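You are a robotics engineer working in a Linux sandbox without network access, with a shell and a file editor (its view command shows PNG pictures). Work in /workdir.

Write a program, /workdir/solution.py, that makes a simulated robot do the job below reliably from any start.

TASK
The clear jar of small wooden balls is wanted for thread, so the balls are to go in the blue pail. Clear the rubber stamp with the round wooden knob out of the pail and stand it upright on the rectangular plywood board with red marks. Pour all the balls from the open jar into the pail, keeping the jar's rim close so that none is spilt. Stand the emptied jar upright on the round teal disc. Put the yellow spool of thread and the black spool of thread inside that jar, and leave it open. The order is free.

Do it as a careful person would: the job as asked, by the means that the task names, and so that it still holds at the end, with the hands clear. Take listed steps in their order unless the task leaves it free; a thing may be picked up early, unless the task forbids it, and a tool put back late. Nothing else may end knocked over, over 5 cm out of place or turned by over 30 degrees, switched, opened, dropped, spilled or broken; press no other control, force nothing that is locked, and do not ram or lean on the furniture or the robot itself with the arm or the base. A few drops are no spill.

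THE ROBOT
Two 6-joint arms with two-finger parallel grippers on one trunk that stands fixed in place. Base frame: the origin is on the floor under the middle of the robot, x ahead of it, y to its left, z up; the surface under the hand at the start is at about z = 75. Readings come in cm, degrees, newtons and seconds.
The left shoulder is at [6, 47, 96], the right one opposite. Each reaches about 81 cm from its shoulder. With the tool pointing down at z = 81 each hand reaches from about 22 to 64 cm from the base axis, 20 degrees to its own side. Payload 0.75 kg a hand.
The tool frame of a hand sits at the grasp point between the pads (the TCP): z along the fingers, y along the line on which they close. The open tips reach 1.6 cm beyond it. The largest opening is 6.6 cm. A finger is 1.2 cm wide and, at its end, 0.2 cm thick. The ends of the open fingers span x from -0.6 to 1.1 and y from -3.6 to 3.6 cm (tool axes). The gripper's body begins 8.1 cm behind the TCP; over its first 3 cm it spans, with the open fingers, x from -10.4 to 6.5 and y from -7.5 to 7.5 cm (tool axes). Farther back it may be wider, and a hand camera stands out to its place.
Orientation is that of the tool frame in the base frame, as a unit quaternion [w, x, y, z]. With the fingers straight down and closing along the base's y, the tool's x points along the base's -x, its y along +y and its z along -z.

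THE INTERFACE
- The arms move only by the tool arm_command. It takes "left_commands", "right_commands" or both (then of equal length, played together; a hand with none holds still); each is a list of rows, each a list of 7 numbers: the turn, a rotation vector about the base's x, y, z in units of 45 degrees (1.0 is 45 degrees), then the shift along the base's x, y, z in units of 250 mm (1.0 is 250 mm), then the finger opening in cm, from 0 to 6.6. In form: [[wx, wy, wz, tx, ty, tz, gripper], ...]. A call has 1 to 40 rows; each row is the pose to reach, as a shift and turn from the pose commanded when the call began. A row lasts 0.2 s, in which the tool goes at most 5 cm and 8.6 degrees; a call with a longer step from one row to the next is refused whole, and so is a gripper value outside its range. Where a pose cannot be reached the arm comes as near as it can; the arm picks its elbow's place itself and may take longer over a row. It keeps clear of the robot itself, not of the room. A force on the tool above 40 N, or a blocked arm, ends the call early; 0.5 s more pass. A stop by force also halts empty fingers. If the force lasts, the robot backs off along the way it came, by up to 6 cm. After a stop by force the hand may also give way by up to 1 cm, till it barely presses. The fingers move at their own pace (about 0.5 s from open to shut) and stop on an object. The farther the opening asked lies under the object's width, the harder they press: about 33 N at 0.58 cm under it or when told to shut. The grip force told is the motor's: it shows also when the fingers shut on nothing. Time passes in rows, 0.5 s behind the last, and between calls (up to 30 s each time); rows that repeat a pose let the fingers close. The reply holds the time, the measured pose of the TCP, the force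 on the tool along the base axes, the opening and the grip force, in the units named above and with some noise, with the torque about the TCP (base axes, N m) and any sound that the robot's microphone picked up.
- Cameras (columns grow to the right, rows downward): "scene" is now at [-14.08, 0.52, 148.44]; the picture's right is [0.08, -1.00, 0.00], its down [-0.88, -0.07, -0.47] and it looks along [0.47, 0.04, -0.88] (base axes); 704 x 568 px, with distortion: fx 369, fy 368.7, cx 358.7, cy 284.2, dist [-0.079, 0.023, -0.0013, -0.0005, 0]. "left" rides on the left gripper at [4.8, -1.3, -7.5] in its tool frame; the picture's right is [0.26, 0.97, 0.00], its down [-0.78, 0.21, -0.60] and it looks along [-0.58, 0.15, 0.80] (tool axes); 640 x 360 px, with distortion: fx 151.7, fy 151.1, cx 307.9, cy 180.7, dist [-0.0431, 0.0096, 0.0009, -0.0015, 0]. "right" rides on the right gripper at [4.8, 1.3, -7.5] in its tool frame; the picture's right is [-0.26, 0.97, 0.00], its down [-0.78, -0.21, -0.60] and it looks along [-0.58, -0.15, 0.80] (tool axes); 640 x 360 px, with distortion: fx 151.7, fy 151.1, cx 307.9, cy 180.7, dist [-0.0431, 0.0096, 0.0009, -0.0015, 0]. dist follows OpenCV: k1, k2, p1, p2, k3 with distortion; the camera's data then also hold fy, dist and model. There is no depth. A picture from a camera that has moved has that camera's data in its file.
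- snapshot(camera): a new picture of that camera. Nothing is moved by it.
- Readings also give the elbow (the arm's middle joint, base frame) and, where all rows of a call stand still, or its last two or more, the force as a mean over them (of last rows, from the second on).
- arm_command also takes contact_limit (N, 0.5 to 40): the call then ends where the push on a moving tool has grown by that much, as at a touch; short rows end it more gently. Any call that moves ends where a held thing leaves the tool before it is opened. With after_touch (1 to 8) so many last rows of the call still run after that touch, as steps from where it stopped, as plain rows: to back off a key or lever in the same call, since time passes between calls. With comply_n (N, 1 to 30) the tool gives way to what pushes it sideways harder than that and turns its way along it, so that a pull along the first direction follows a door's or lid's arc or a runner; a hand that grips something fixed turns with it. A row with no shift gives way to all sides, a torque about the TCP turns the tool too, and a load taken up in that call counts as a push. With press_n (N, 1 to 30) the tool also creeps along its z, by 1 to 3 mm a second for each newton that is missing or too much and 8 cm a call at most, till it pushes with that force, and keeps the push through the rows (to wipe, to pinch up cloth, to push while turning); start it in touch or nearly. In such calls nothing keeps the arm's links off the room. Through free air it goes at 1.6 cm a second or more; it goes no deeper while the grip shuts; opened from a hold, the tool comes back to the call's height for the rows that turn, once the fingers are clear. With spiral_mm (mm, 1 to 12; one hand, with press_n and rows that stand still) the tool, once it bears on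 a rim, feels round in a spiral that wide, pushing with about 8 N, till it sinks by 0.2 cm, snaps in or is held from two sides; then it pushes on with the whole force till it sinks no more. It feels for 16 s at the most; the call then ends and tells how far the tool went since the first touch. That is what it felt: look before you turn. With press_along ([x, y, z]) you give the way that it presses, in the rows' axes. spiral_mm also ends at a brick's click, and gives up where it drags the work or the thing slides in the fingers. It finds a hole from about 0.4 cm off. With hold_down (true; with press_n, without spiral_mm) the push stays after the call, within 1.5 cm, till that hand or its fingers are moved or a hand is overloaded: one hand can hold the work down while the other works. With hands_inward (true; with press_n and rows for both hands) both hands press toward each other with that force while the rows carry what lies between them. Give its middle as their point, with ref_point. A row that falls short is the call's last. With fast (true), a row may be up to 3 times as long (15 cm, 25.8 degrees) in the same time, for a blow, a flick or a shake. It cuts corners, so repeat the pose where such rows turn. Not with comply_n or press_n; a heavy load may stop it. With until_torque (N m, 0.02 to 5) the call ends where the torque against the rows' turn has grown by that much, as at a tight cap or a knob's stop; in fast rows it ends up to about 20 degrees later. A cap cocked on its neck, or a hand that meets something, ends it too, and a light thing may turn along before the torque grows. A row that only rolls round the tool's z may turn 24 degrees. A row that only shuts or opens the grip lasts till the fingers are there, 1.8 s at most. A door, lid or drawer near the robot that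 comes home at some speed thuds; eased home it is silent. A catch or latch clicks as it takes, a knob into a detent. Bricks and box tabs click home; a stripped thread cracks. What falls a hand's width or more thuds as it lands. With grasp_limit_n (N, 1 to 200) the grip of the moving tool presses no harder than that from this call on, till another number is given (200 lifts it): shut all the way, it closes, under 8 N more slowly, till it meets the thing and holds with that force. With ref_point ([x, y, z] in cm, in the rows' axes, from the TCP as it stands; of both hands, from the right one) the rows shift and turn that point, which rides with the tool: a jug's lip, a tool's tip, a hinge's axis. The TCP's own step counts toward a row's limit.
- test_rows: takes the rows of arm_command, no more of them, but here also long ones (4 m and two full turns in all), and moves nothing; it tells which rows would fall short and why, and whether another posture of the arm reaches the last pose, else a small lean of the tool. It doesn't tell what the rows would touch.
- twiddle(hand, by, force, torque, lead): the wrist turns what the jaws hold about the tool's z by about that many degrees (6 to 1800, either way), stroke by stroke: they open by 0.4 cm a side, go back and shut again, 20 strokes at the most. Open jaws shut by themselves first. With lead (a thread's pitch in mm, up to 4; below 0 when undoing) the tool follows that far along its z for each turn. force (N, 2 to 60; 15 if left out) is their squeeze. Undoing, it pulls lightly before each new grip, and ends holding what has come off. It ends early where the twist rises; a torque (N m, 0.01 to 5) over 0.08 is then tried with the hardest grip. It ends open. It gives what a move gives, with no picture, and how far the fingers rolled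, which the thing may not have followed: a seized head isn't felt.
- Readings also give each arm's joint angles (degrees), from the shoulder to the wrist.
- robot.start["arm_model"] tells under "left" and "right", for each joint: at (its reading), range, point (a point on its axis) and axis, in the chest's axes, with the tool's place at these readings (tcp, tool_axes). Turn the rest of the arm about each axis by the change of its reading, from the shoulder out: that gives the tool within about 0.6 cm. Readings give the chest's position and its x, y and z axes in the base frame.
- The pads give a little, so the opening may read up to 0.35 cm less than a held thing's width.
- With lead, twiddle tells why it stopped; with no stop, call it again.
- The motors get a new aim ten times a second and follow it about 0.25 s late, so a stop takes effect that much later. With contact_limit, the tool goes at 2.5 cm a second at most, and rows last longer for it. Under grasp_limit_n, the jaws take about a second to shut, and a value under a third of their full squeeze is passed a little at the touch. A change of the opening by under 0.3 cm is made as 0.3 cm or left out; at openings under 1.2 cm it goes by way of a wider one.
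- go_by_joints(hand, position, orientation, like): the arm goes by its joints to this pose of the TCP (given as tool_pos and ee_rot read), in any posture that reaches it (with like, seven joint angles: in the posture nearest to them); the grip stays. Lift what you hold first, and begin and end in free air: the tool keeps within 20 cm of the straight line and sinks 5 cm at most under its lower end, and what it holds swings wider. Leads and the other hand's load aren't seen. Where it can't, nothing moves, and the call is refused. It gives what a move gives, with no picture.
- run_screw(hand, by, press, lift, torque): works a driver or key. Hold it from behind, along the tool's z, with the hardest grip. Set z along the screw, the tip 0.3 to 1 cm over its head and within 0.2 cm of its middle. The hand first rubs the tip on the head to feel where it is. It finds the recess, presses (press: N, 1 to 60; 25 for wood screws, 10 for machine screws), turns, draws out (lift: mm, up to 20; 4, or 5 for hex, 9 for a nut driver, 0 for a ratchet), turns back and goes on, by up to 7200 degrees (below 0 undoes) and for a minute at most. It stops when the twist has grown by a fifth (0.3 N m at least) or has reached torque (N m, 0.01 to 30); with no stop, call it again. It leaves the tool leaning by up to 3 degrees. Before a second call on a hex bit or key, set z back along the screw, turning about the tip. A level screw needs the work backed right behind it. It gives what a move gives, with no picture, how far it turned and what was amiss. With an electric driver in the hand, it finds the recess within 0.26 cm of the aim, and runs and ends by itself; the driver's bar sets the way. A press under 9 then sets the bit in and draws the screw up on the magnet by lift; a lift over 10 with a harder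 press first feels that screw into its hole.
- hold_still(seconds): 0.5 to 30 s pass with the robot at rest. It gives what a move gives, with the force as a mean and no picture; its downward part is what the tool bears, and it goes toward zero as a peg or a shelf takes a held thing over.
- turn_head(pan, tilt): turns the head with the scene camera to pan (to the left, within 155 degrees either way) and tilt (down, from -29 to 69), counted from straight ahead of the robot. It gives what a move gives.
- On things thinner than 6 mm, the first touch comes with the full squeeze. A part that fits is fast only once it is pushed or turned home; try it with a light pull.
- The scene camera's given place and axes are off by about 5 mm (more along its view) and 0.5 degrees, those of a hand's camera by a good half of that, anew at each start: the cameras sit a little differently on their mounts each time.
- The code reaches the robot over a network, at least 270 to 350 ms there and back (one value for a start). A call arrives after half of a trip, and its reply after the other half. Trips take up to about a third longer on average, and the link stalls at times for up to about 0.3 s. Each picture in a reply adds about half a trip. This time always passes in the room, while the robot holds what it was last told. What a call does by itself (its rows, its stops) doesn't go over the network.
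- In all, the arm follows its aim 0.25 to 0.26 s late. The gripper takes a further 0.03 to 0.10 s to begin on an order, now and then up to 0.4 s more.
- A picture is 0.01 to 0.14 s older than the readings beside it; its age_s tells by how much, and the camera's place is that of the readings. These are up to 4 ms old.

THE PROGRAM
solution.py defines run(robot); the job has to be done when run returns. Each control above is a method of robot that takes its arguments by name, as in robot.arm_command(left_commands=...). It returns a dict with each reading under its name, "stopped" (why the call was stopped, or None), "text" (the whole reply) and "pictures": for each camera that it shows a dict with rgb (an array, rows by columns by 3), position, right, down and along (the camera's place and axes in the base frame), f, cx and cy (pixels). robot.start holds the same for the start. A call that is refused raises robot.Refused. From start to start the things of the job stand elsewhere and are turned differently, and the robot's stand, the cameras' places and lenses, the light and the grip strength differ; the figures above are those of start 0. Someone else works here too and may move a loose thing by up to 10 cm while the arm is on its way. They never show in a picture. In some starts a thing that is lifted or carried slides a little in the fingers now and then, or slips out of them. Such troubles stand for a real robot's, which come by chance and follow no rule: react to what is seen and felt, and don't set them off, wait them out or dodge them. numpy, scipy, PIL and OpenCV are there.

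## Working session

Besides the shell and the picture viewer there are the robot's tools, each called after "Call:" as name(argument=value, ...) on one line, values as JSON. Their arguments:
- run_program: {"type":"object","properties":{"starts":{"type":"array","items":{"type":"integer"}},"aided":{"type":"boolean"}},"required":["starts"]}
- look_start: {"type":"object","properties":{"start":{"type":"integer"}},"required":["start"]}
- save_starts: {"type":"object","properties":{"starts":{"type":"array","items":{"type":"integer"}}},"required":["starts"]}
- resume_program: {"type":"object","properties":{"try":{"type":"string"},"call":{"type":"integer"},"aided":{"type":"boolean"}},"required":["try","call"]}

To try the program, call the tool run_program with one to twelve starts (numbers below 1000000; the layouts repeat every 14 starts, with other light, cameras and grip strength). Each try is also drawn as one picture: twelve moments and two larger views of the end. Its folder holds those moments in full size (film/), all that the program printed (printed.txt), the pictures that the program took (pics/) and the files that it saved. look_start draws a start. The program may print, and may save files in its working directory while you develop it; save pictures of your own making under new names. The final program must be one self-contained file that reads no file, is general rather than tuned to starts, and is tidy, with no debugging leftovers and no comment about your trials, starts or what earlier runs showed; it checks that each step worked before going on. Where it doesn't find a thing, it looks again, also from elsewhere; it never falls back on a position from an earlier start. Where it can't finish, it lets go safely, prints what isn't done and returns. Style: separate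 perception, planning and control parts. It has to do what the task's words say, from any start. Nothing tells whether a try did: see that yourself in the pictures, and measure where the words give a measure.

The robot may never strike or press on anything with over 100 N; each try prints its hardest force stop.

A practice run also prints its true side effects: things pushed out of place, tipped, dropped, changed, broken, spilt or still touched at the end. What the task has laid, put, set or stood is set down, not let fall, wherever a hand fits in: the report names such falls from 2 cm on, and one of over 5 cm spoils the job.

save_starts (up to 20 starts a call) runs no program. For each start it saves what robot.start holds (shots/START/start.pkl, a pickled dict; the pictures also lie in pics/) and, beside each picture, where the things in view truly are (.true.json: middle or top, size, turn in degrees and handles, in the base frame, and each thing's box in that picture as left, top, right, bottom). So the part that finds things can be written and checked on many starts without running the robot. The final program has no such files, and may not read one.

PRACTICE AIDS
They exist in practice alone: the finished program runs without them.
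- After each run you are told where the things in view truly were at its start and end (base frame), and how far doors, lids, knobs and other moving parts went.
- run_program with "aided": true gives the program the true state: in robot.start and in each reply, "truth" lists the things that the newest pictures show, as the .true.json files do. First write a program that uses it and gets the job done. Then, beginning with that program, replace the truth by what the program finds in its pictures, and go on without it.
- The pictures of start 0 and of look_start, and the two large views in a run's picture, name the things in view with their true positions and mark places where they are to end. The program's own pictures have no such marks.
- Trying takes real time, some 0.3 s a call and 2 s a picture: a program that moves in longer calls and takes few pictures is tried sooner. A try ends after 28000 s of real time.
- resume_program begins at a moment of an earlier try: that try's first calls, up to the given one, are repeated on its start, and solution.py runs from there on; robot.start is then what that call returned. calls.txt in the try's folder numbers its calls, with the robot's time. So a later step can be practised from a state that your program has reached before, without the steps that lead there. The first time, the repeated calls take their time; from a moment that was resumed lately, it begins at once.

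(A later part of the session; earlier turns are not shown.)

View /tmp/m.png

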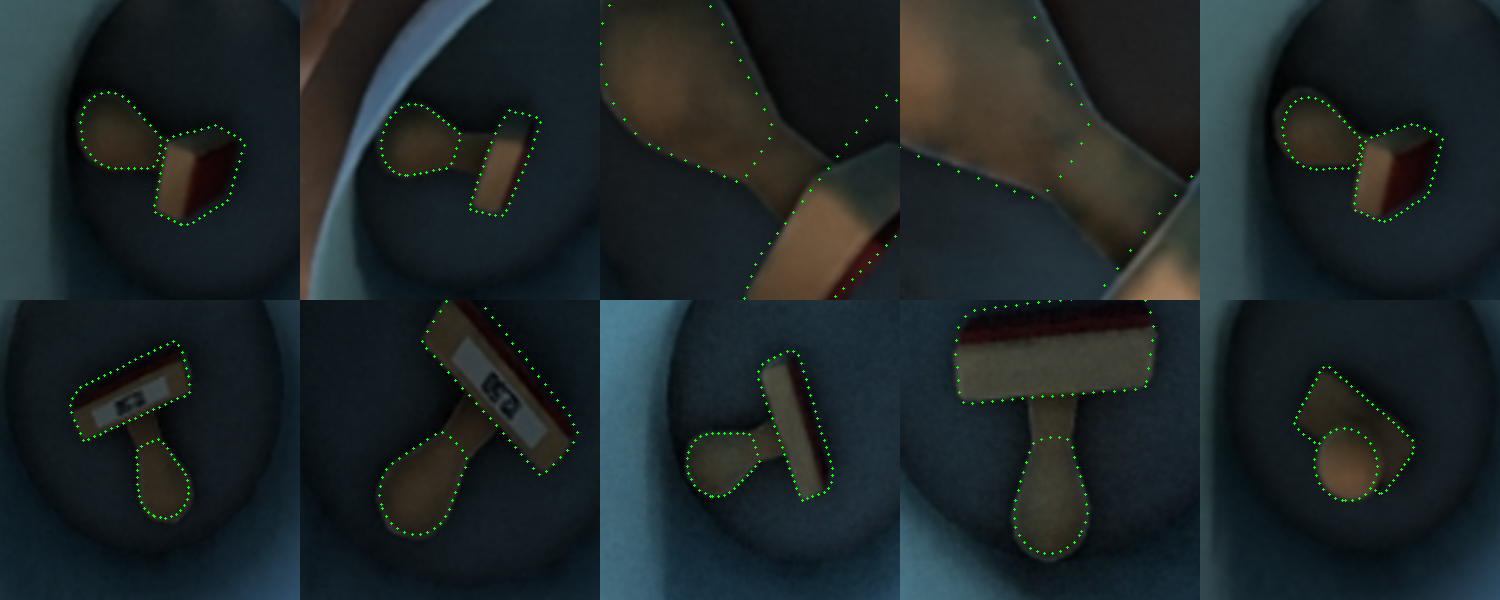

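```bash
cd /workdir && wc -l src/* && cat src/a_common.py
```

```text
  179 src/a_common.py
  519 src/b_perception.py
  280 src/c_planning.py
  224 src/d_control.py
  416 src/e_job.py
 1618 total
"""Empty the jar of wooden balls into the pail and keep the two thread spools in it.

Lengths are in cm and angles in degrees unless noted. Places are given in the frame in which
the head camera sees the table; each hand finds its own pose in that frame from its camera.
"""
from collections import namedtuple

import cv2
import numpy as np
from scipy.ndimage import gaussian_filter1d
from scipy.optimize import least_squares
from scipy.spatial.transform import Rotation

# Sizes of the things.
TABLE = 75.0
PAIL_RADIUS, PAIL_FOOT_RADIUS, PAIL_HEIGHT, PAIL_FLOOR = 9.55, 7.7, 17.0, 0.4
STAMP_BLOCK, STAMP_HEIGHT, KNOB_RADIUS, KNOB_HEIGHT = 1.85, 7.8, 1.55, 6.2
BOARD_LENGTH, BOARD_WIDTH, BOARD_HEIGHT = 16.0, 8.0, 0.6
DISC_RADIUS, DISC_HEIGHT = 4.5, 0.5
JAR_RADIUS, JAR_SHOULDER, JAR_HEIGHT, NECK_RADIUS, MOUTH_RADIUS = 2.88, 6.3, 8.0, 2.5, 2.28
SPOOL_RADIUS, SPOOL_HEIGHT, THREAD_RADIUS = 1.4, 4.3, 1.25
RIM = TABLE + PAIL_HEIGHT
SPOOLS = ("yellow", "black")

# The gripper, in tool axes.
OPEN = 6.6
TIP = 1.6
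PAD_X = 0.3

UP = np.array([0.0, 0.0, 1.0])


class Setback(Exception):
    """A step did not go as planned; it can be tried again after a new look."""


class Slip(Setback):
    """A thing has left the fingers above this place."""

    def __init__(self, name, place):
        super().__init__(f"the {label(name)} slipped out of the fingers")
        self.name, self.place = name, place


def label(name):
    return f"{name} spool" if name in SPOOLS else name


# ======================================================================================
# Geometry
# ======================================================================================

class Pose(namedtuple("Pose", "p R")):
    """A frame: origin p, and axes as the columns of R."""

    def to_world(self, points):
        return np.asarray(points, float) @ self.R.T + self.p

    def to_local(self, points):
        return (np.asarray(points, float) - self.p) @ self.R

    def carry(self, other):
        return Pose(self.to_world(other.p), self.R @ other.R)

    def inverse(self):
        return Pose(-self.p @ self.R, self.R.T)

    def shifted(self, shift):
        return Pose(self.p + shift, self.R)

    def blend(self, other, share):
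        return Pose(self.p + share * (other.p - self.p),
                    turn(share * turn_of(other.R @ self.R.T)) @ self.R)


def turn(vector):
    """Rotation matrix of a rotation vector in radians."""
    return cv2.Rodrigues(np.asarray(vector, float))[0]


def turn_of(matrix):
    return Rotation.from_matrix(matrix).as_rotvec()


def unit(vector):
    return vector / np.maximum(np.linalg.norm(vector, axis=-1, keepdims=True), 1e-9)


def square_to(direction):
    """Two unit vectors at right angles to a direction and to each other."""
    first = unit(np.cross(direction, [0.8, 0.6, 0.1]))
    return np.array([first, np.cross(direction, first)])


def at_height(place, z):
    return np.array([place[0], place[1], z])


def flat_distance(a, b):
    return float(np.hypot(a[0] - b[0], a[1] - b[1]))


def ring(radius, z=0.0, count=12, span=(0, 360)):
    angles = np.radians(span[0] + (span[1] - span[0]) * (np.arange(count) + 0.5) / count)
    return np.column_stack([radius * np.cos(angles), radius * np.sin(angles), np.full(count, z)])


def lattice(*axes):
    return np.stack(np.meshgrid(*axes, indexing="ij"), -1).reshape(-1, len(axes))


def lathe(*profile):
    """Points on a round body whose profile is given as pairs of radius and height."""
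    return np.vstack([ring(radius, z, 32) for radius, z in profile])


def finger_points(opening, length=9.5, step=1.0):
    """Edges of the two wedge-shaped fingers, in tool axes."""
    points = []
    for back in np.arange(0.0, length + 1e-6, step):
        half = 0.55 + 0.28 * min(back, 7.0)
        for out in (0.05 * back, 0.1 + 0.39 * min(back, 6.6)):
            points += [(PAD_X + a * half, b * (opening / 2 + out), TIP - back)
                       for a in (-1, 0, 1) for b in (-1, 1)]
    return np.array(points)


# A thing in its own frame, which has z up from its foot: the radius and height of the space it takes,
# and its convex parts.
Body = namedtuple("Body", "radius height parts")
BODIES = {
    "stamp": Body(3.5, STAMP_HEIGHT, [
        np.vstack([lattice([-1.55, 1.55], [-2.85, 2.85], [0.45, STAMP_BLOCK]),
                   lattice([-1.35, 1.35], [-3.05, 3.05], [0.45, STAMP_BLOCK]),
                   lattice([-1.4, 1.4], [-2.85, 2.85], [0.0])]),
        lathe((0.75, 3.7), (1.3, 5.2), *[(KNOB_RADIUS * np.cos(a), KNOB_HEIGHT + KNOB_RADIUS * np.sin(a))
                                         for a in np.radians(np.arange(-20, 91, 10))])]),
    "jar": Body(JAR_RADIUS, JAR_HEIGHT,
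                [lathe((JAR_RADIUS, 0.0), (JAR_RADIUS, JAR_SHOULDER), (NECK_RADIUS, JAR_HEIGHT))]),
    **dict.fromkeys(SPOOLS, Body(SPOOL_RADIUS, SPOOL_HEIGHT,
                                 [lathe((SPOOL_RADIUS, 0.0), (SPOOL_RADIUS, SPOOL_HEIGHT))]))}

# How a thing can come to rest, as the tilt of its axis and its roll about that axis.
UPRIGHT, ON_SIDE, ON_END = (0, 0), (90, 0), (109, 90)
LEANING = [(tilt, roll) for tilt in (50, 70, 125) for roll in (0, 90)]


def standing(foot, heading=0.0):
    return Pose(np.asarray(foot, float), turn(np.radians(heading) * UP))


def resting(name, place, heading, rest):
    """The frame of a thing that has tipped toward the heading and has its middle over the place."""
    tilt, roll = np.radians(rest)
    thing = Pose(np.zeros(3), turn(np.radians(heading) * UP) @ turn([0, tilt, 0]) @ turn(roll * UP))
    return thing.shifted(place - place_of(name, thing))


def place_of(name, thing):
    """The point of a thing's support that lies under its middle."""
    body = BODIES[name]
    return at_height(thing.to_world(body.height / 2 * UP), thing.to_world(np.vstack(body.parts))[:, 2].min())


def rest_of(thing):
    return round(np.degrees(np.arccos(min(thing.R[2, 2], 1)))), 90 * int(abs(thing.R[2, 1]) > 0.5)


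def is_upright(thing):
    return thing.R[2, 2] > 0.9


def direction_of(vector):
    return np.degrees(np.arctan2(vector[1], vector[0]))


def heading_of(pose):
    """The direction of a tool that closes sideways."""
    return direction_of(np.cross(pose.R[:, 1], UP))
```

```bash
cd /workdir && cat src/b_perception.py
```

```text
# ======================================================================================
# Perception
# ======================================================================================

# A colour is (brightness, red over green, green over blue) in logs, relative to the table top.
Colour = namedtuple("Colour", "mean spread")
BARE = Colour((0.0, 0.0, 0.0), (0.25, 0.07, 0.07))
TEAL = Colour((0.2, -0.42, -0.19), (0.6, 0.12, 0.12))
WHITE = Colour((0.55, -0.13, -0.16), (0.3, 0.12, 0.12))
PLYWOOD = Colour((0.2, 0.04, 0.11), (0.4, 0.1, 0.12))
RED = Colour((-0.14, 0.42, 0.08), (0.5, 0.17, 0.18))
BALLS = Colour((-0.6, 0.02, 0.12), (0.45, 0.1, 0.14))
THREADS = {"yellow": Colour((-0.4, 0.02, 0.95), (0.6, 0.15, 0.45)),
           "black": Colour((-1.5, -0.09, -0.24), (0.55, 0.2, 0.25))}

# Weights of red, green and blue that make an outline stand out.
BRIGHTNESS = np.array([1, 1, 1]) / 3
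BLUENESS = np.array([-1.0, 0.4, 0.6])
YELLOWNESS = np.array([0.5, 0.5, -0.6])
WHITENESS = np.array([0.0, 0.0, 1.0])

WORK_ZONE = ((22.0, 66.0), (-52.0, 52.0))
MAP_ZONE = ((22.0, 88.0), (-60.0, 54.0))

Circle = namedtuple("Circle", "centre scale support")
Match = namedtuple("Match", "score pose")


class View:
    """One picture with its camera model."""

    def __init__(self, picture):
        self.rgb = picture["rgb"].astype(np.float32)
        left, _, right = np.linalg.svd(
            np.column_stack([picture["right"], picture["down"], picture["along"]]))
        self.pose = Pose(np.array(picture["position"], float), left @ right)
        self.matrix = np.array([[picture["f"], 0, picture["cx"]],
                                [0, picture.get("fy", picture["f"]), picture["cy"]], [0, 0, 1.0]])
        self.distortion = np.array(picture.get("dist", np.zeros(5)), float)
        self.hidden = np.zeros(self.rgb.shape[:2], np.uint8)
        self.table = None

    def project(self, points, pose=None):
        local = (pose or self.pose).to_local(points)
        depth = np.maximum(local[..., 2], 1e-3)
        x, y = np.clip(local[..., 0] / depth, -4, 4), np.clip(local[..., 1] / depth, -4, 4)
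        k1, k2, p1, p2, k3 = self.distortion
        r2 = np.minimum(x * x + y * y, 8.0)
        gain = 1 + r2 * (k1 + r2 * (k2 + r2 * k3))
        u = x * gain + 2 * p1 * x * y + p2 * (r2 + 2 * x * x)
        v = y * gain + 2 * p2 * x * y + p1 * (r2 + 2 * y * y)
        pixels = np.stack([u, v], -1) * self.matrix.diagonal()[:2] + self.matrix[:2, 2]
        return np.where(local[..., 2:] > 0.1, pixels, -1e4)

    def rays(self, pixels):
        """Unit sight lines in the camera's own axes."""
        flat = cv2.undistortPointsIter(np.asarray(pixels, float).reshape(-1, 1, 2), self.matrix,
                                       self.distortion, None, None, (3, 20, 1e-6)).reshape(-1, 2)
        return unit(np.column_stack([flat, np.ones(len(flat))])).reshape(*pixels.shape[:-1], 3)

    def sample(self, image, points):
        """Values of a one-channel image at points in space; NaN where the picture has none."""
        pixels = self.project(points).astype(np.float32)
        count = pixels.size // 2
        padded = np.resize(pixels, (-(-count // 1024), 1024, 2))
        image = np.where(self.hidden, np.nan, image).astype(np.float32)
        values = cv2.remap(image, padded, None, cv2.INTER_LINEAR, borderValue=np.nan)
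        return values.ravel()[:count].reshape(pixels.shape[:-1])

    def hide(self, points):
        """Ignore the part of the picture that a convex body covers."""
        hull = cv2.convexHull(np.round(self.project(points)).astype(np.int32))
        cv2.fillConvexPoly(self.hidden, hull, 1)
        cv2.polylines(self.hidden, [hull], True, 1, 5)

    def channel(self, weights):
        return (self.rgb / self.table) @ weights

    def tint(self):
        logs = np.log((self.rgb + 8) / (self.table + 8))
        return np.dstack([logs.mean(2), logs[..., 0] - logs[..., 1], logs[..., 1] - logs[..., 2]])

    def likeness(self, colour):
        return np.exp(-0.5 * (((self.tint() - colour.mean) / colour.spread) ** 2).sum(2))


def table_colour(view):
    """Colour of the bare table top in this camera, the reference for all other colours."""
    points = lattice(np.arange(32, 58, 0.7), np.arange(-45, 45, 0.7), [TABLE])
    seen = np.column_stack([view.sample(view.rgb[..., k], points) for k in range(3)])
    seen = seen[np.isfinite(seen).all(1)]
    seen = seen[(seen[:, 0] > seen[:, 2]) & (seen.sum(1) > 150)]
    if len(seen) < 100:
        raise Setback("the table is not in view")
    return np.median(seen, axis=0)


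def seen_mean(values, least=0.4):
    """Mean over the last axis of what is in view; NaN if too little of it is."""
    seen = np.isfinite(values)
    count = seen.sum(-1)
    total = np.where(seen, values, 0).sum(-1) / np.maximum(count, 1)
    return np.where(count >= least * values.shape[-1], total, np.nan)


def around(place, reach):
    return (place[0] - reach, place[0] + reach), (place[1] - reach, place[1] + reach)


class Spots:
    """Candidate places on a level, each with axes (toward the camera, sideways, up)."""

    def __init__(self, view, zone, step, z):
        self.view = view
        self.places = lattice(np.arange(*zone[0], step), np.arange(*zone[1], step), [z])
        toward = unit((view.pose.p - self.places) * [1, 1, 0] + 1e-6 * np.array([1, 0, 0]))
        self.axes = np.stack([toward, np.cross(UP, toward), np.broadcast_to(UP, toward.shape)], 1)

    def sample(self, image, pattern):
        return self.view.sample(image, self.places[:, None] + np.asarray(pattern) @ self.axes)

    def mean(self, image, pattern):
        return seen_mean(self.sample(image, pattern))

    def best(self, score, least):
        score = np.nan_to_num(score, nan=-1.0)
        index = score.argmax()
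        self.view.score = score[index]
        return self.places[index] if score[index] >= least else None


def edge_offsets(view, image, points, normals, reach):
    """How far along each normal the image falls most steeply, and by how much."""
    steps = np.linspace(-reach, reach, 41)
    profile = view.sample(image, points[:, None] + steps[:, None] * normals[:, None])
    pixel = np.linalg.norm(points - view.pose.p, axis=1).mean() / view.matrix[0, 0]
    width = max(0.7 * pixel / (steps[1] - steps[0]), 0.7)
    fall = np.nan_to_num(-gaussian_filter1d(profile, width, axis=1, order=1))
    peak = np.clip(fall.argmax(1), 1, len(steps) - 2)
    before, top, after = (fall[np.arange(len(peak)), peak + k] for k in (-1, 0, 1))
    fine = np.clip(0.5 * (after - before) / np.maximum(2 * top - before - after, 1e-9), -1, 1)
    is_peak = (top >= before) & (top >= after) & (before != 0) & (after != 0)
    return steps[peak] + fine * (steps[1] - steps[0]), np.where(is_peak, 3.5 * width * top, 0.0)


def fit_circle(view, image, centre, radius, reach, contrast, slack=0.1):
    """Fit the outline of a level circle that is brighter than its surroundings in the image."""
    spokes = ring(1.0, count=72)
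    design = spokes + UP
    pixel = np.linalg.norm(centre - view.pose.p) / view.matrix[0, 0]
    size = radius
    for narrowing in (1.0, 0.7, 0.5):
        offsets, strength = edge_offsets(view, image, centre + size * spokes, spokes,
                                         max(narrowing * reach, 3 * pixel))
        strong = strength > contrast
        fix = np.zeros(3)
        for tolerance in np.geomspace(max(reach, pixel), 0.6 * pixel, 6):
            weight = strong / (1 + ((offsets - design @ fix) / tolerance) ** 2)
            hold = pixel / (slack * radius)
            fix = np.linalg.lstsq(np.vstack([design * weight[:, None], np.diag([0.1, 0.1, hold])]),
                                  np.r_[offsets * weight, 0, 0, hold * (radius - size)], rcond=None)[0]
        centre, size = centre + fix * [1, 1, 0], size + fix[2]
    support = np.mean(strong & (np.abs(offsets - design @ fix) < pixel))
    return Circle(centre, size / radius, support)


def ranged(view, circle):
    """Centre of a fitted circle of known size, with its distance taken from how large it looks."""
    return view.pose.p + (circle.centre - view.pose.p) / circle.scale


def pail_blue(view):
    return np.clip((-0.15 - view.tint()[..., 1]) / 0.2, 0, 1)


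def find_pail(view, zone=WORK_ZONE):
    blue = pail_blue(view)
    spots = Spots(view, zone, 0.7, RIM)
    inside = np.vstack([ring(0.88 * PAIL_RADIUS, count=20), ring(0.6 * PAIL_RADIUS)])
    outside = ring(1.12 * PAIL_RADIUS, count=24, span=(70, 290))
    place = spots.best(spots.mean(blue, inside) - spots.mean(blue, outside), 0.6)
    if place is None:
        return None
    rim = fit_circle(view, view.channel(BLUENESS), place, PAIL_RADIUS, 1.6, 0.15, slack=0.005)
    return at_height(rim.centre, TABLE) if rim.support > 0.25 else None


def find_rim(view, near, reach):
    """Centre of the pail's rim from close above, where its size tells how far away it is."""
    blue = pail_blue(view)
    centres = at_height(near, RIM) + lattice(*[np.arange(-reach, reach, 0.4)] * 2, np.arange(-3, 3.1, 0.4))
    inside, outside = (view.sample(blue, centres[:, None] + ring(PAIL_RADIUS + k, count=36))
                       for k in (-0.4, 0.4))
    score = np.nan_to_num(inside - outside).mean(1)
    view.score = score.max()
    if score.max() < 0.3:
        return None
    return ranged(view, fit_circle(view, blue, centres[score.argmax()], PAIL_RADIUS, 0.6, 0.3))


def find_disc(view, zone=WORK_ZONE):
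    teal = view.likeness(TEAL)
    spots = Spots(view, zone, 0.5, TABLE + DISC_HEIGHT)
    inside = ring(DISC_RADIUS - 0.6, count=20)
    outside = ring(DISC_RADIUS + 0.8, count=20)
    place = spots.best(spots.mean(teal, inside) - spots.mean(teal, outside), 0.45)
    if place is None:
        return None
    edge = fit_circle(view, view.channel(BLUENESS), place, DISC_RADIUS, 0.9, 0.15, slack=0.02)
    return edge.centre if edge.support > 0.4 else None


def find_board(view, zone=WORK_ZONE):
    """Middle of the plywood board, found by its red marks."""
    red = view.likeness(RED)
    spots = Spots(view, zone, 0.6, TABLE + BOARD_HEIGHT)
    marks = spots.mean(red, np.vstack([ring(0.7, count=5), ring(1.4, count=9), ring(2.1)]))
    wood = spots.mean(view.likeness(PLYWOOD), ring(3.4, count=16))
    place = spots.best(np.sqrt(np.minimum(marks, 0.4) * wood), 0.42)
    return None if place is None else fit_board(view, place)


def fit_board(view, place):
    """Middle of the board that lies near this place, by its four edges."""
    yellow = view.channel(YELLOWNESS)
    ends = lattice([-BOARD_LENGTH / 2, BOARD_LENGTH / 2], np.linspace(-3, 3, 7), [0])
    sides = lattice(np.linspace(-7, 7, 12), [-BOARD_WIDTH / 2, BOARD_WIDTH / 2], [0])
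    border = np.vstack([ends, sides])
    outward = np.sign(np.vstack([ends * [1, 0, 0], sides * [0, 1, 0]]))
    yaw = 0.0
    for reach, step, yaws, margin in ((5.0, 0.5, np.arange(0, 180, 6), 0.7),
                                      (0.6, 0.15, np.arange(-4, 5), 0.3)):
        places = place + lattice(*[np.arange(-reach, reach + 1e-6, step)] * 2, [0])
        turns = np.array([turn(np.radians(yaw + extra) * UP).T for extra in yaws])
        inner, outer = (view.sample(yellow, places[:, None, None] + (border + k * outward) @ turns)
                        for k in (-margin, margin))
        contrast = np.nan_to_num(np.clip(inner - outer, -0.2, 0.2)).mean(-1)
        index = np.unravel_index(contrast.argmax(), contrast.shape)
        place, yaw = places[index[0]], yaw + yaws[index[1]]
    view.score = contrast.max()
    return place if contrast.max() > 0.05 else None


def find_spool(view, name, zone=WORK_ZONE):
    """Foot of the standing spool with thread of this colour."""
    white, thread = view.likeness(WHITE), view.likeness(THREADS[name])
    spots = Spots(view, zone, 0.3, TABLE)
    top = spots.mean(white, ring(0.9, SPOOL_HEIGHT, 8))
    body = spots.mean(thread, np.vstack([ring(THREAD_RADIUS, z, 3, (-45, 45)) for z in (0.9, 1.8, 2.7)]))
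    beside = spots.mean(thread, lattice([0, 1], [-2.0, 2.0], [1.8]))
    place = spots.best(np.sqrt(top * np.maximum(body - beside, 0)), 0.5)
    if place is None:
        return None
    flange = fit_flange(view, place + SPOOL_HEIGHT * UP, slack=0.01)
    return at_height(flange.centre, TABLE) if flange.support > 0.3 else place


def fit_flange(view, centre, slack=0.1):
    return fit_circle(view, view.channel(WHITENESS), centre, SPOOL_RADIUS, 0.7, 0.2, slack=slack)


def find_flange(view, near, reach):
    """The white top of a standing spool, seen from above."""
    white = view.likeness(WHITE)
    spots = Spots(view, around(near, reach), 0.15, near[2])
    dull = spots.mean(white, ring(0.1, count=3)) + spots.mean(white, ring(1.8, count=16))
    place = spots.best(spots.mean(white, ring(0.9)) - dull / 2, 0.25)
    if place is None:
        return None
    flange = fit_flange(view, place)
    return flange if flange.support > 0.55 else None


def find_full_jar(view, zone=WORK_ZONE):
    """Foot of the jar, by the mottled heap of balls in it."""
    brightness = view.tint()[..., 0]
    spots = Spots(view, zone, 0.4, TABLE)
    heap = np.vstack([ring(2.3, z, 7, (-65, 65)) for z in (1.0, 1.8, 2.6)] + [ring(1.2, 3.0, 7)])
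    beside = np.vstack([ring(3.7, 0.0, 7, (-80, 80)), lattice([0], [-3.6, 3.6], [1.5, 3.0])])
    shade = spots.sample(brightness, heap)
    grain = seen_mean(np.abs(shade - spots.sample(brightness, heap + [0.2, 0.4, 0.0])))
    darker = seen_mean(np.clip(spots.sample(brightness, beside) - seen_mean(shade)[:, None], 0, 0.6))
    colour = spots.mean(view.likeness(BALLS), heap)
    return spots.best(colour * darker / 0.6 * np.minimum(grain / 0.1, 1), 0.47)


def outlines_of(view, parts):
    """For each convex part of a body, the points of its outline that this camera sees, and their normals."""
    sight = unit(np.vstack(parts).mean(0) - view.pose.p)
    plane, nearer, outlines = square_to(sight), [], []
    for part in sorted(parts, key=lambda part: part.mean(0) @ sight):
        rays = part - view.pose.p
        depth = rays @ sight
        flat = (rays @ plane.T / depth[:, None]).astype(np.float32)
        corners = cv2.convexHull(flat, returnPoints=False).ravel()
        loop = np.r_[corners, corners[0]]
        length = np.r_[0, np.cumsum(np.linalg.norm(np.diff(flat[loop], axis=0), axis=1))]
        marks = np.arange(0, length[-1], 0.35 / depth.mean())
        columns = np.column_stack([flat, part / depth[:, None], 1 / depth])[loop].T
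        even = np.column_stack([np.interp(marks, length, column) for column in columns])
        along = unit(np.roll(even[:, :2], -1, 0) - np.roll(even[:, :2], 1, 0))
        shown = [all(cv2.pointPolygonTest(hull, tuple(row[:2]), False) < 0 for hull in nearer) for row in even]
        if any(shown):
            outlines.append((even[shown, 2:5] / even[shown, 5:], along[shown] @ [[0, -1], [1, 0]] @ plane))
        nearer.append(flat[corners])
    return outlines


def any_edges(view):
    """A judge of shifted outlines: how well edges of any colour run along them."""
    down, right = np.gradient(cv2.GaussianBlur(view.tint() * [1, 3, 3], (0, 0), 1.0), axis=(0, 1))
    size = np.sqrt((right ** 2 + down ** 2).sum(2)) + 1e-9
    field = ((right + 1j * down) ** 2).sum(2) / size / (size + 0.02)

    def judge(points, normals, shifts):
        along = view.project(points + 0.05 * np.cross(normals, unit(points - view.pose.p))) - view.project(points)
        wanted, places = (unit(along) @ [1j, -1]) ** 2, shifts[:, None] + points
        return seen_mean(view.sample(field.real, places) * wanted.real
                         + view.sample(field.imag, places) * wanted.imag, 0.5)
    return judge


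def glass_edges(view):
    """A judge of shifted outlines: how much darker it is just inside them, as behind glass."""
    brightness = cv2.GaussianBlur(view.tint()[..., 0], (0, 0), 0.5)

    def judge(points, normals, shifts):
        inner, outer = (view.sample(brightness, shifts[:, None] + points + k * normals) for k in (-0.15, 0.15))
        return seen_mean(np.clip(outer - inner, -0.1, 0.2), 0.5)
    return judge


def match_body(view, judge, name, poses, reach, depth=0.0):
    """The pose whose outline fits best, shifted within reach on its level and within depth off it."""
    def best(poses, span, rises):
        matches = []
        for pose in poses:
            outlines = outlines_of(view, [pose.to_world(part) for part in BODIES[name].parts])
            sight = outlines[0][0].mean(0) - view.pose.p
            shifts = lattice(span, span, rises) @ np.array([[1, 0, 0], [0, 1, 0], sight / sight[2]])
            fits = [np.fmax(judge(points, normals, shifts), 0) for points, normals in outlines]
            scores = np.prod(fits, axis=0) ** (1 / len(fits))
            matches.append(Match(scores.max(), pose.shifted(shifts[scores.argmax()])))
        return max(matches, key=lambda match: match.score)

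    rough = best(poses, np.arange(-reach, reach, 0.25), [0]).pose
    middle = place_of(name, rough)
    spun = [standing(middle, angle).carry(rough.shifted(-middle))
            for angle in (range(-6, 7, 3) if len(poses) > 1 else [0])]
    match = best(spun, np.arange(-0.49, 0.5, 0.07), np.arange(-depth, depth + 0.01, 0.2))
    view.score = match.score
    return match


def find_clear_jar(view, near, reach):
    """Foot of the standing jar, by its outline."""
    match = match_body(view, glass_edges(view), "jar", [standing(near)], reach)
    return match.pose.p if match.score > 0.095 else None


def find_stamp(view, near, reach, rests):
    """Frame of the stamp, which rests in one of these ways; its size tells how far away it is."""
    poses = [resting("stamp", near, heading, rest)
             for rest in rests for heading in range(0, 180 if rest == UPRIGHT else 360, 12)]
    match = match_body(view, any_edges(view), "stamp", poses, reach, 1.4)
    return match.pose if match.score > 0.46 else None


def find_lying_spool(view, name, zone, depth=0.0):
    """Frame of the spool with thread of this colour when it lies on its side."""
    thread, white = view.likeness(THREADS[name]), view.likeness(WHITE)
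    spots = Spots(view, zone, 0.3, TABLE + SPOOL_RADIUS)
    patch = spots.mean(thread, ring(0.7, count=8)) - 2 * spots.mean(thread, ring(3.2, count=16))
    ends = np.nan_to_num([spots.sample(white, ring(radius, count=16)) for radius in (1.9, 2.2, 2.5)]).max((0, 2))
    place = spots.best(patch * np.minimum(2 * ends, 1), 0.3)
    if place is None:
        return None
    poses = [resting(name, at_height(place, TABLE), heading, ON_SIDE) for heading in range(0, 180, 12)]
    match = match_body(view, any_edges(view), name, poses, 1.0, depth)
    return match.pose if match.score > 0.4 else None


def find_free_places(view, zone):
    """Places with nothing but bare table around them."""
    spots = Spots(view, zone, 2.0, TABLE)
    bare = spots.sample(view.likeness(BARE), np.vstack([ring(radius, count=20) for radius in (1, 2.5, 4, 5.5)]))
    return spots.places[(np.nan_to_num(bare) > 0.1).mean(1) > 0.95]


def area_within(view, mask, points):
    """Area in square cm that a mask covers inside the outline of some points, at their distance."""
    hull = cv2.convexHull(view.project(points).astype(np.int32))
    region = cv2.fillConvexPoly(np.zeros_like(view.hidden), hull, 1)
    solid = cv2.morphologyEx(mask * region * (1 - view.hidden), cv2.MORPH_OPEN, np.ones((3, 3)))
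    return solid.sum() * (np.linalg.norm(points.mean(0) - view.pose.p) / view.matrix[0, 0]) ** 2


def thread_area(view, foot, name):
    """How much thread of this colour shows inside the standing jar."""
    inside = foot + np.vstack([ring(MOUTH_RADIUS, z) for z in (0.5, JAR_HEIGHT)])
    return area_within(view, view.likeness(THREADS[name]) > 0.3, inside)


def ball_area(view, jar):
    """How much wood shows at the shoulder of the upturned jar, seen against the pail."""
    tint = cv2.GaussianBlur(view.tint(), (0, 0), 1.0)
    wooden = (tint[..., 0] > -0.9) & (tint[..., 1] > -0.15) & (tint[..., 2] > -0.12)
    return area_within(view, wooden, jar.to_world(np.vstack([ring(2.3, z) for z in (4.4, 6.6)])))


def find_camera_mount(view, tool):
    """How far the hand camera sits from its stated place, in tool axes, by the open fingertips."""
    points, normals, tangents = [], [], []
    for side in (-1, 1):
        near, far = np.array([0.84, side * 3.32, TIP]), np.array([-0.15, side * 3.32, TIP])
        edges = ((far, near - far, (0, 0, 1), np.linspace(0.25, 0.75, 5)),
                 (far, np.array([-0.27, side * 0.05, -1]), (-1, 0, 0.25), np.linspace(0.3, 2, 8)),
                 (near + [0, side * 0.15, 0], np.array([0.22, side * 0.39, -1]), (1, 0, 0.25),
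                  np.linspace(0.3, 2, 8)))
        for start, direction, normal, shares in edges:
            points += [start + share * direction for share in shares]
            normals += [normal] * len(shares)
            tangents += [direction] * len(shares)
    points, normals = tool.to_world(points), unit(np.array(normals)) @ tool.R.T
    along = unit(view.project(points + 0.01 * np.array(tangents) @ tool.R.T) - view.project(points))
    across = np.column_stack([-along[:, 1], along[:, 0]])
    dark = -view.rgb.mean(2)
    shift = np.zeros(3)
    for reach, image, scale in ((1.2, np.maximum(dark, -70), 2.0), (0.8, np.maximum(dark, -70), 1.0),
                                (0.4, dark, 0.5), (0.3, dark, 0.5)):
        offsets, _ = edge_offsets(view, image, points - shift, normals, reach)
        found = view.project(points - shift + offsets[:, None] * normals)
        fit = least_squares(lambda s: np.r_[((view.project(points - s) - found) * across).sum(1), s],
                            shift, loss="cauchy", f_scale=scale)
        shift = fit.x
    return shift @ tool.R, np.mean(np.abs(fit.fun[:-3]) < 0.7)


def match_table(view, survey, sights, pose, search, least):
    """Points of the table top in the head camera's picture, and the pixels that show them here."""
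    def features(rgb):
        logs = np.log(rgb + 12)
        grey = logs.mean(2)
        return np.dstack([grey, 1.2 * (logs[..., 0] - logs[..., 2]), 2.5 * (logs[..., 1] - grey)])

    half = 8
    rays = sights @ pose.R.T
    points = pose.p + rays * ((TABLE + 0.2 - pose.p[2]) / np.minimum(rays[..., 2:], -1e-3))
    valid = rays[..., 2] < -0.2
    for axis, (low, high) in enumerate(MAP_ZONE):
        valid &= (points[..., axis] > low) & (points[..., axis] < high)
    expected = cv2.remap(features(survey.rgb), survey.project(points).astype(np.float32), None,
                         cv2.INTER_LINEAR)
    expected = cv2.GaussianBlur(expected, (0, 0), 0.7)
    actual = cv2.GaussianBlur(features(view.rgb), (0, 0), 0.8)
    valid = cv2.erode(valid.astype(np.uint8), np.ones((2 * half + 3,) * 2), borderValue=0)
    corners = sum(cv2.cornerMinEigenVal(np.ascontiguousarray(expected[..., k]), 7) for k in range(3))
    corners *= valid * (1 - view.hidden)
    rows, columns = np.nonzero((corners == cv2.dilate(corners, np.ones((7, 7))))
                               & (corners > 0.002 * corners.max()))
    places, pixels = [], []
    for index in np.argsort(-corners[rows, columns])[:400]:
        v, u = rows[index], columns[index]
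        top, left = max(0, v - half - search), max(0, u - half - search)
        score = cv2.matchTemplate(actual[top:v + half + search + 1, left:u + half + search + 1],
                                  expected[v - half:v + half + 1, u - half:u + half + 1],
                                  cv2.TM_CCOEFF_NORMED)
        _, peak, _, (a, b) = cv2.minMaxLoc(score)
        if peak > least and 0 < a < score.shape[1] - 1 and 0 < b < score.shape[0] - 1:
            before = np.array([score[b, a - 1], score[b - 1, a]])
            after = np.array([score[b, a + 1], score[b + 1, a]])
            fine = 0.5 * (after - before) / (2 * peak - before - after + 1e-9)
            places.append(points[v, u])
            pixels.append(np.array([left + a + half, top + b + half]) + fine)
    return np.array(places), np.array(pixels)


def commonest_turn(seen, wanted):
    """The small rotation that brings the most sight lines onto their targets."""
    best, most = np.eye(3), 0.0
    for pair in np.random.default_rng(0).integers(len(seen), size=(200, 2)):
        left, _, right = np.linalg.svd(wanted[pair].T @ seen[pair])
        guess = left @ np.diag([1, 1, np.linalg.det(left @ right)]) @ right
        count = np.exp(-(np.linalg.norm(seen @ guess.T - wanted, axis=1) / 0.02) ** 2).sum()
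        if count > most and np.trace(guess) > 2.97:
            best, most = guess, count
    return best


def locate_hand(view, survey, camera_pose, error, spread):
    """The hand's pose error (turn in radians, shift) that lines its picture up with the survey.

    camera_pose maps an error to the camera's pose; error and spread are the prior.
    """
    height, width = view.hidden.shape
    sights = view.rays(lattice(np.arange(height), np.arange(width))[:, ::-1]).reshape(height, width, 3)
    estimate = error.copy()
    for search, least, scales in ((24, 0.7, (3, 3, 2, 2)), (5, 0.8, (1.5, 1.5, 1, 1)),
                                  (3, 0.8, (1.2, 0.8, 0.8, 0.8))):
        pose = camera_pose(estimate)
        places, pixels = match_table(view, survey, sights, pose, search, least)
        if len(places) < 12:
            return None
        if search > 5:
            rough = commonest_turn(view.rays(pixels) @ pose.R.T, unit(places - pose.p))
            estimate[:3] += turn_of(rough)
            estimate[3:] += pose.p - camera_pose(estimate).p

        def misfit(guess):
            return view.project(places, camera_pose(guess)) - pixels

        for scale in scales:
            weight = 1 / (1 + (misfit(estimate) ** 2).sum(1, keepdims=True) / scale ** 2)
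            estimate = least_squares(lambda e: np.r_[(misfit(e) * weight).ravel(), (e - error) / spread],
                                     estimate, method="lm").x
    view.matches = (np.linalg.norm(misfit(estimate), axis=1) < 1.2).sum()
    return estimate if view.matches >= 12 else None
```

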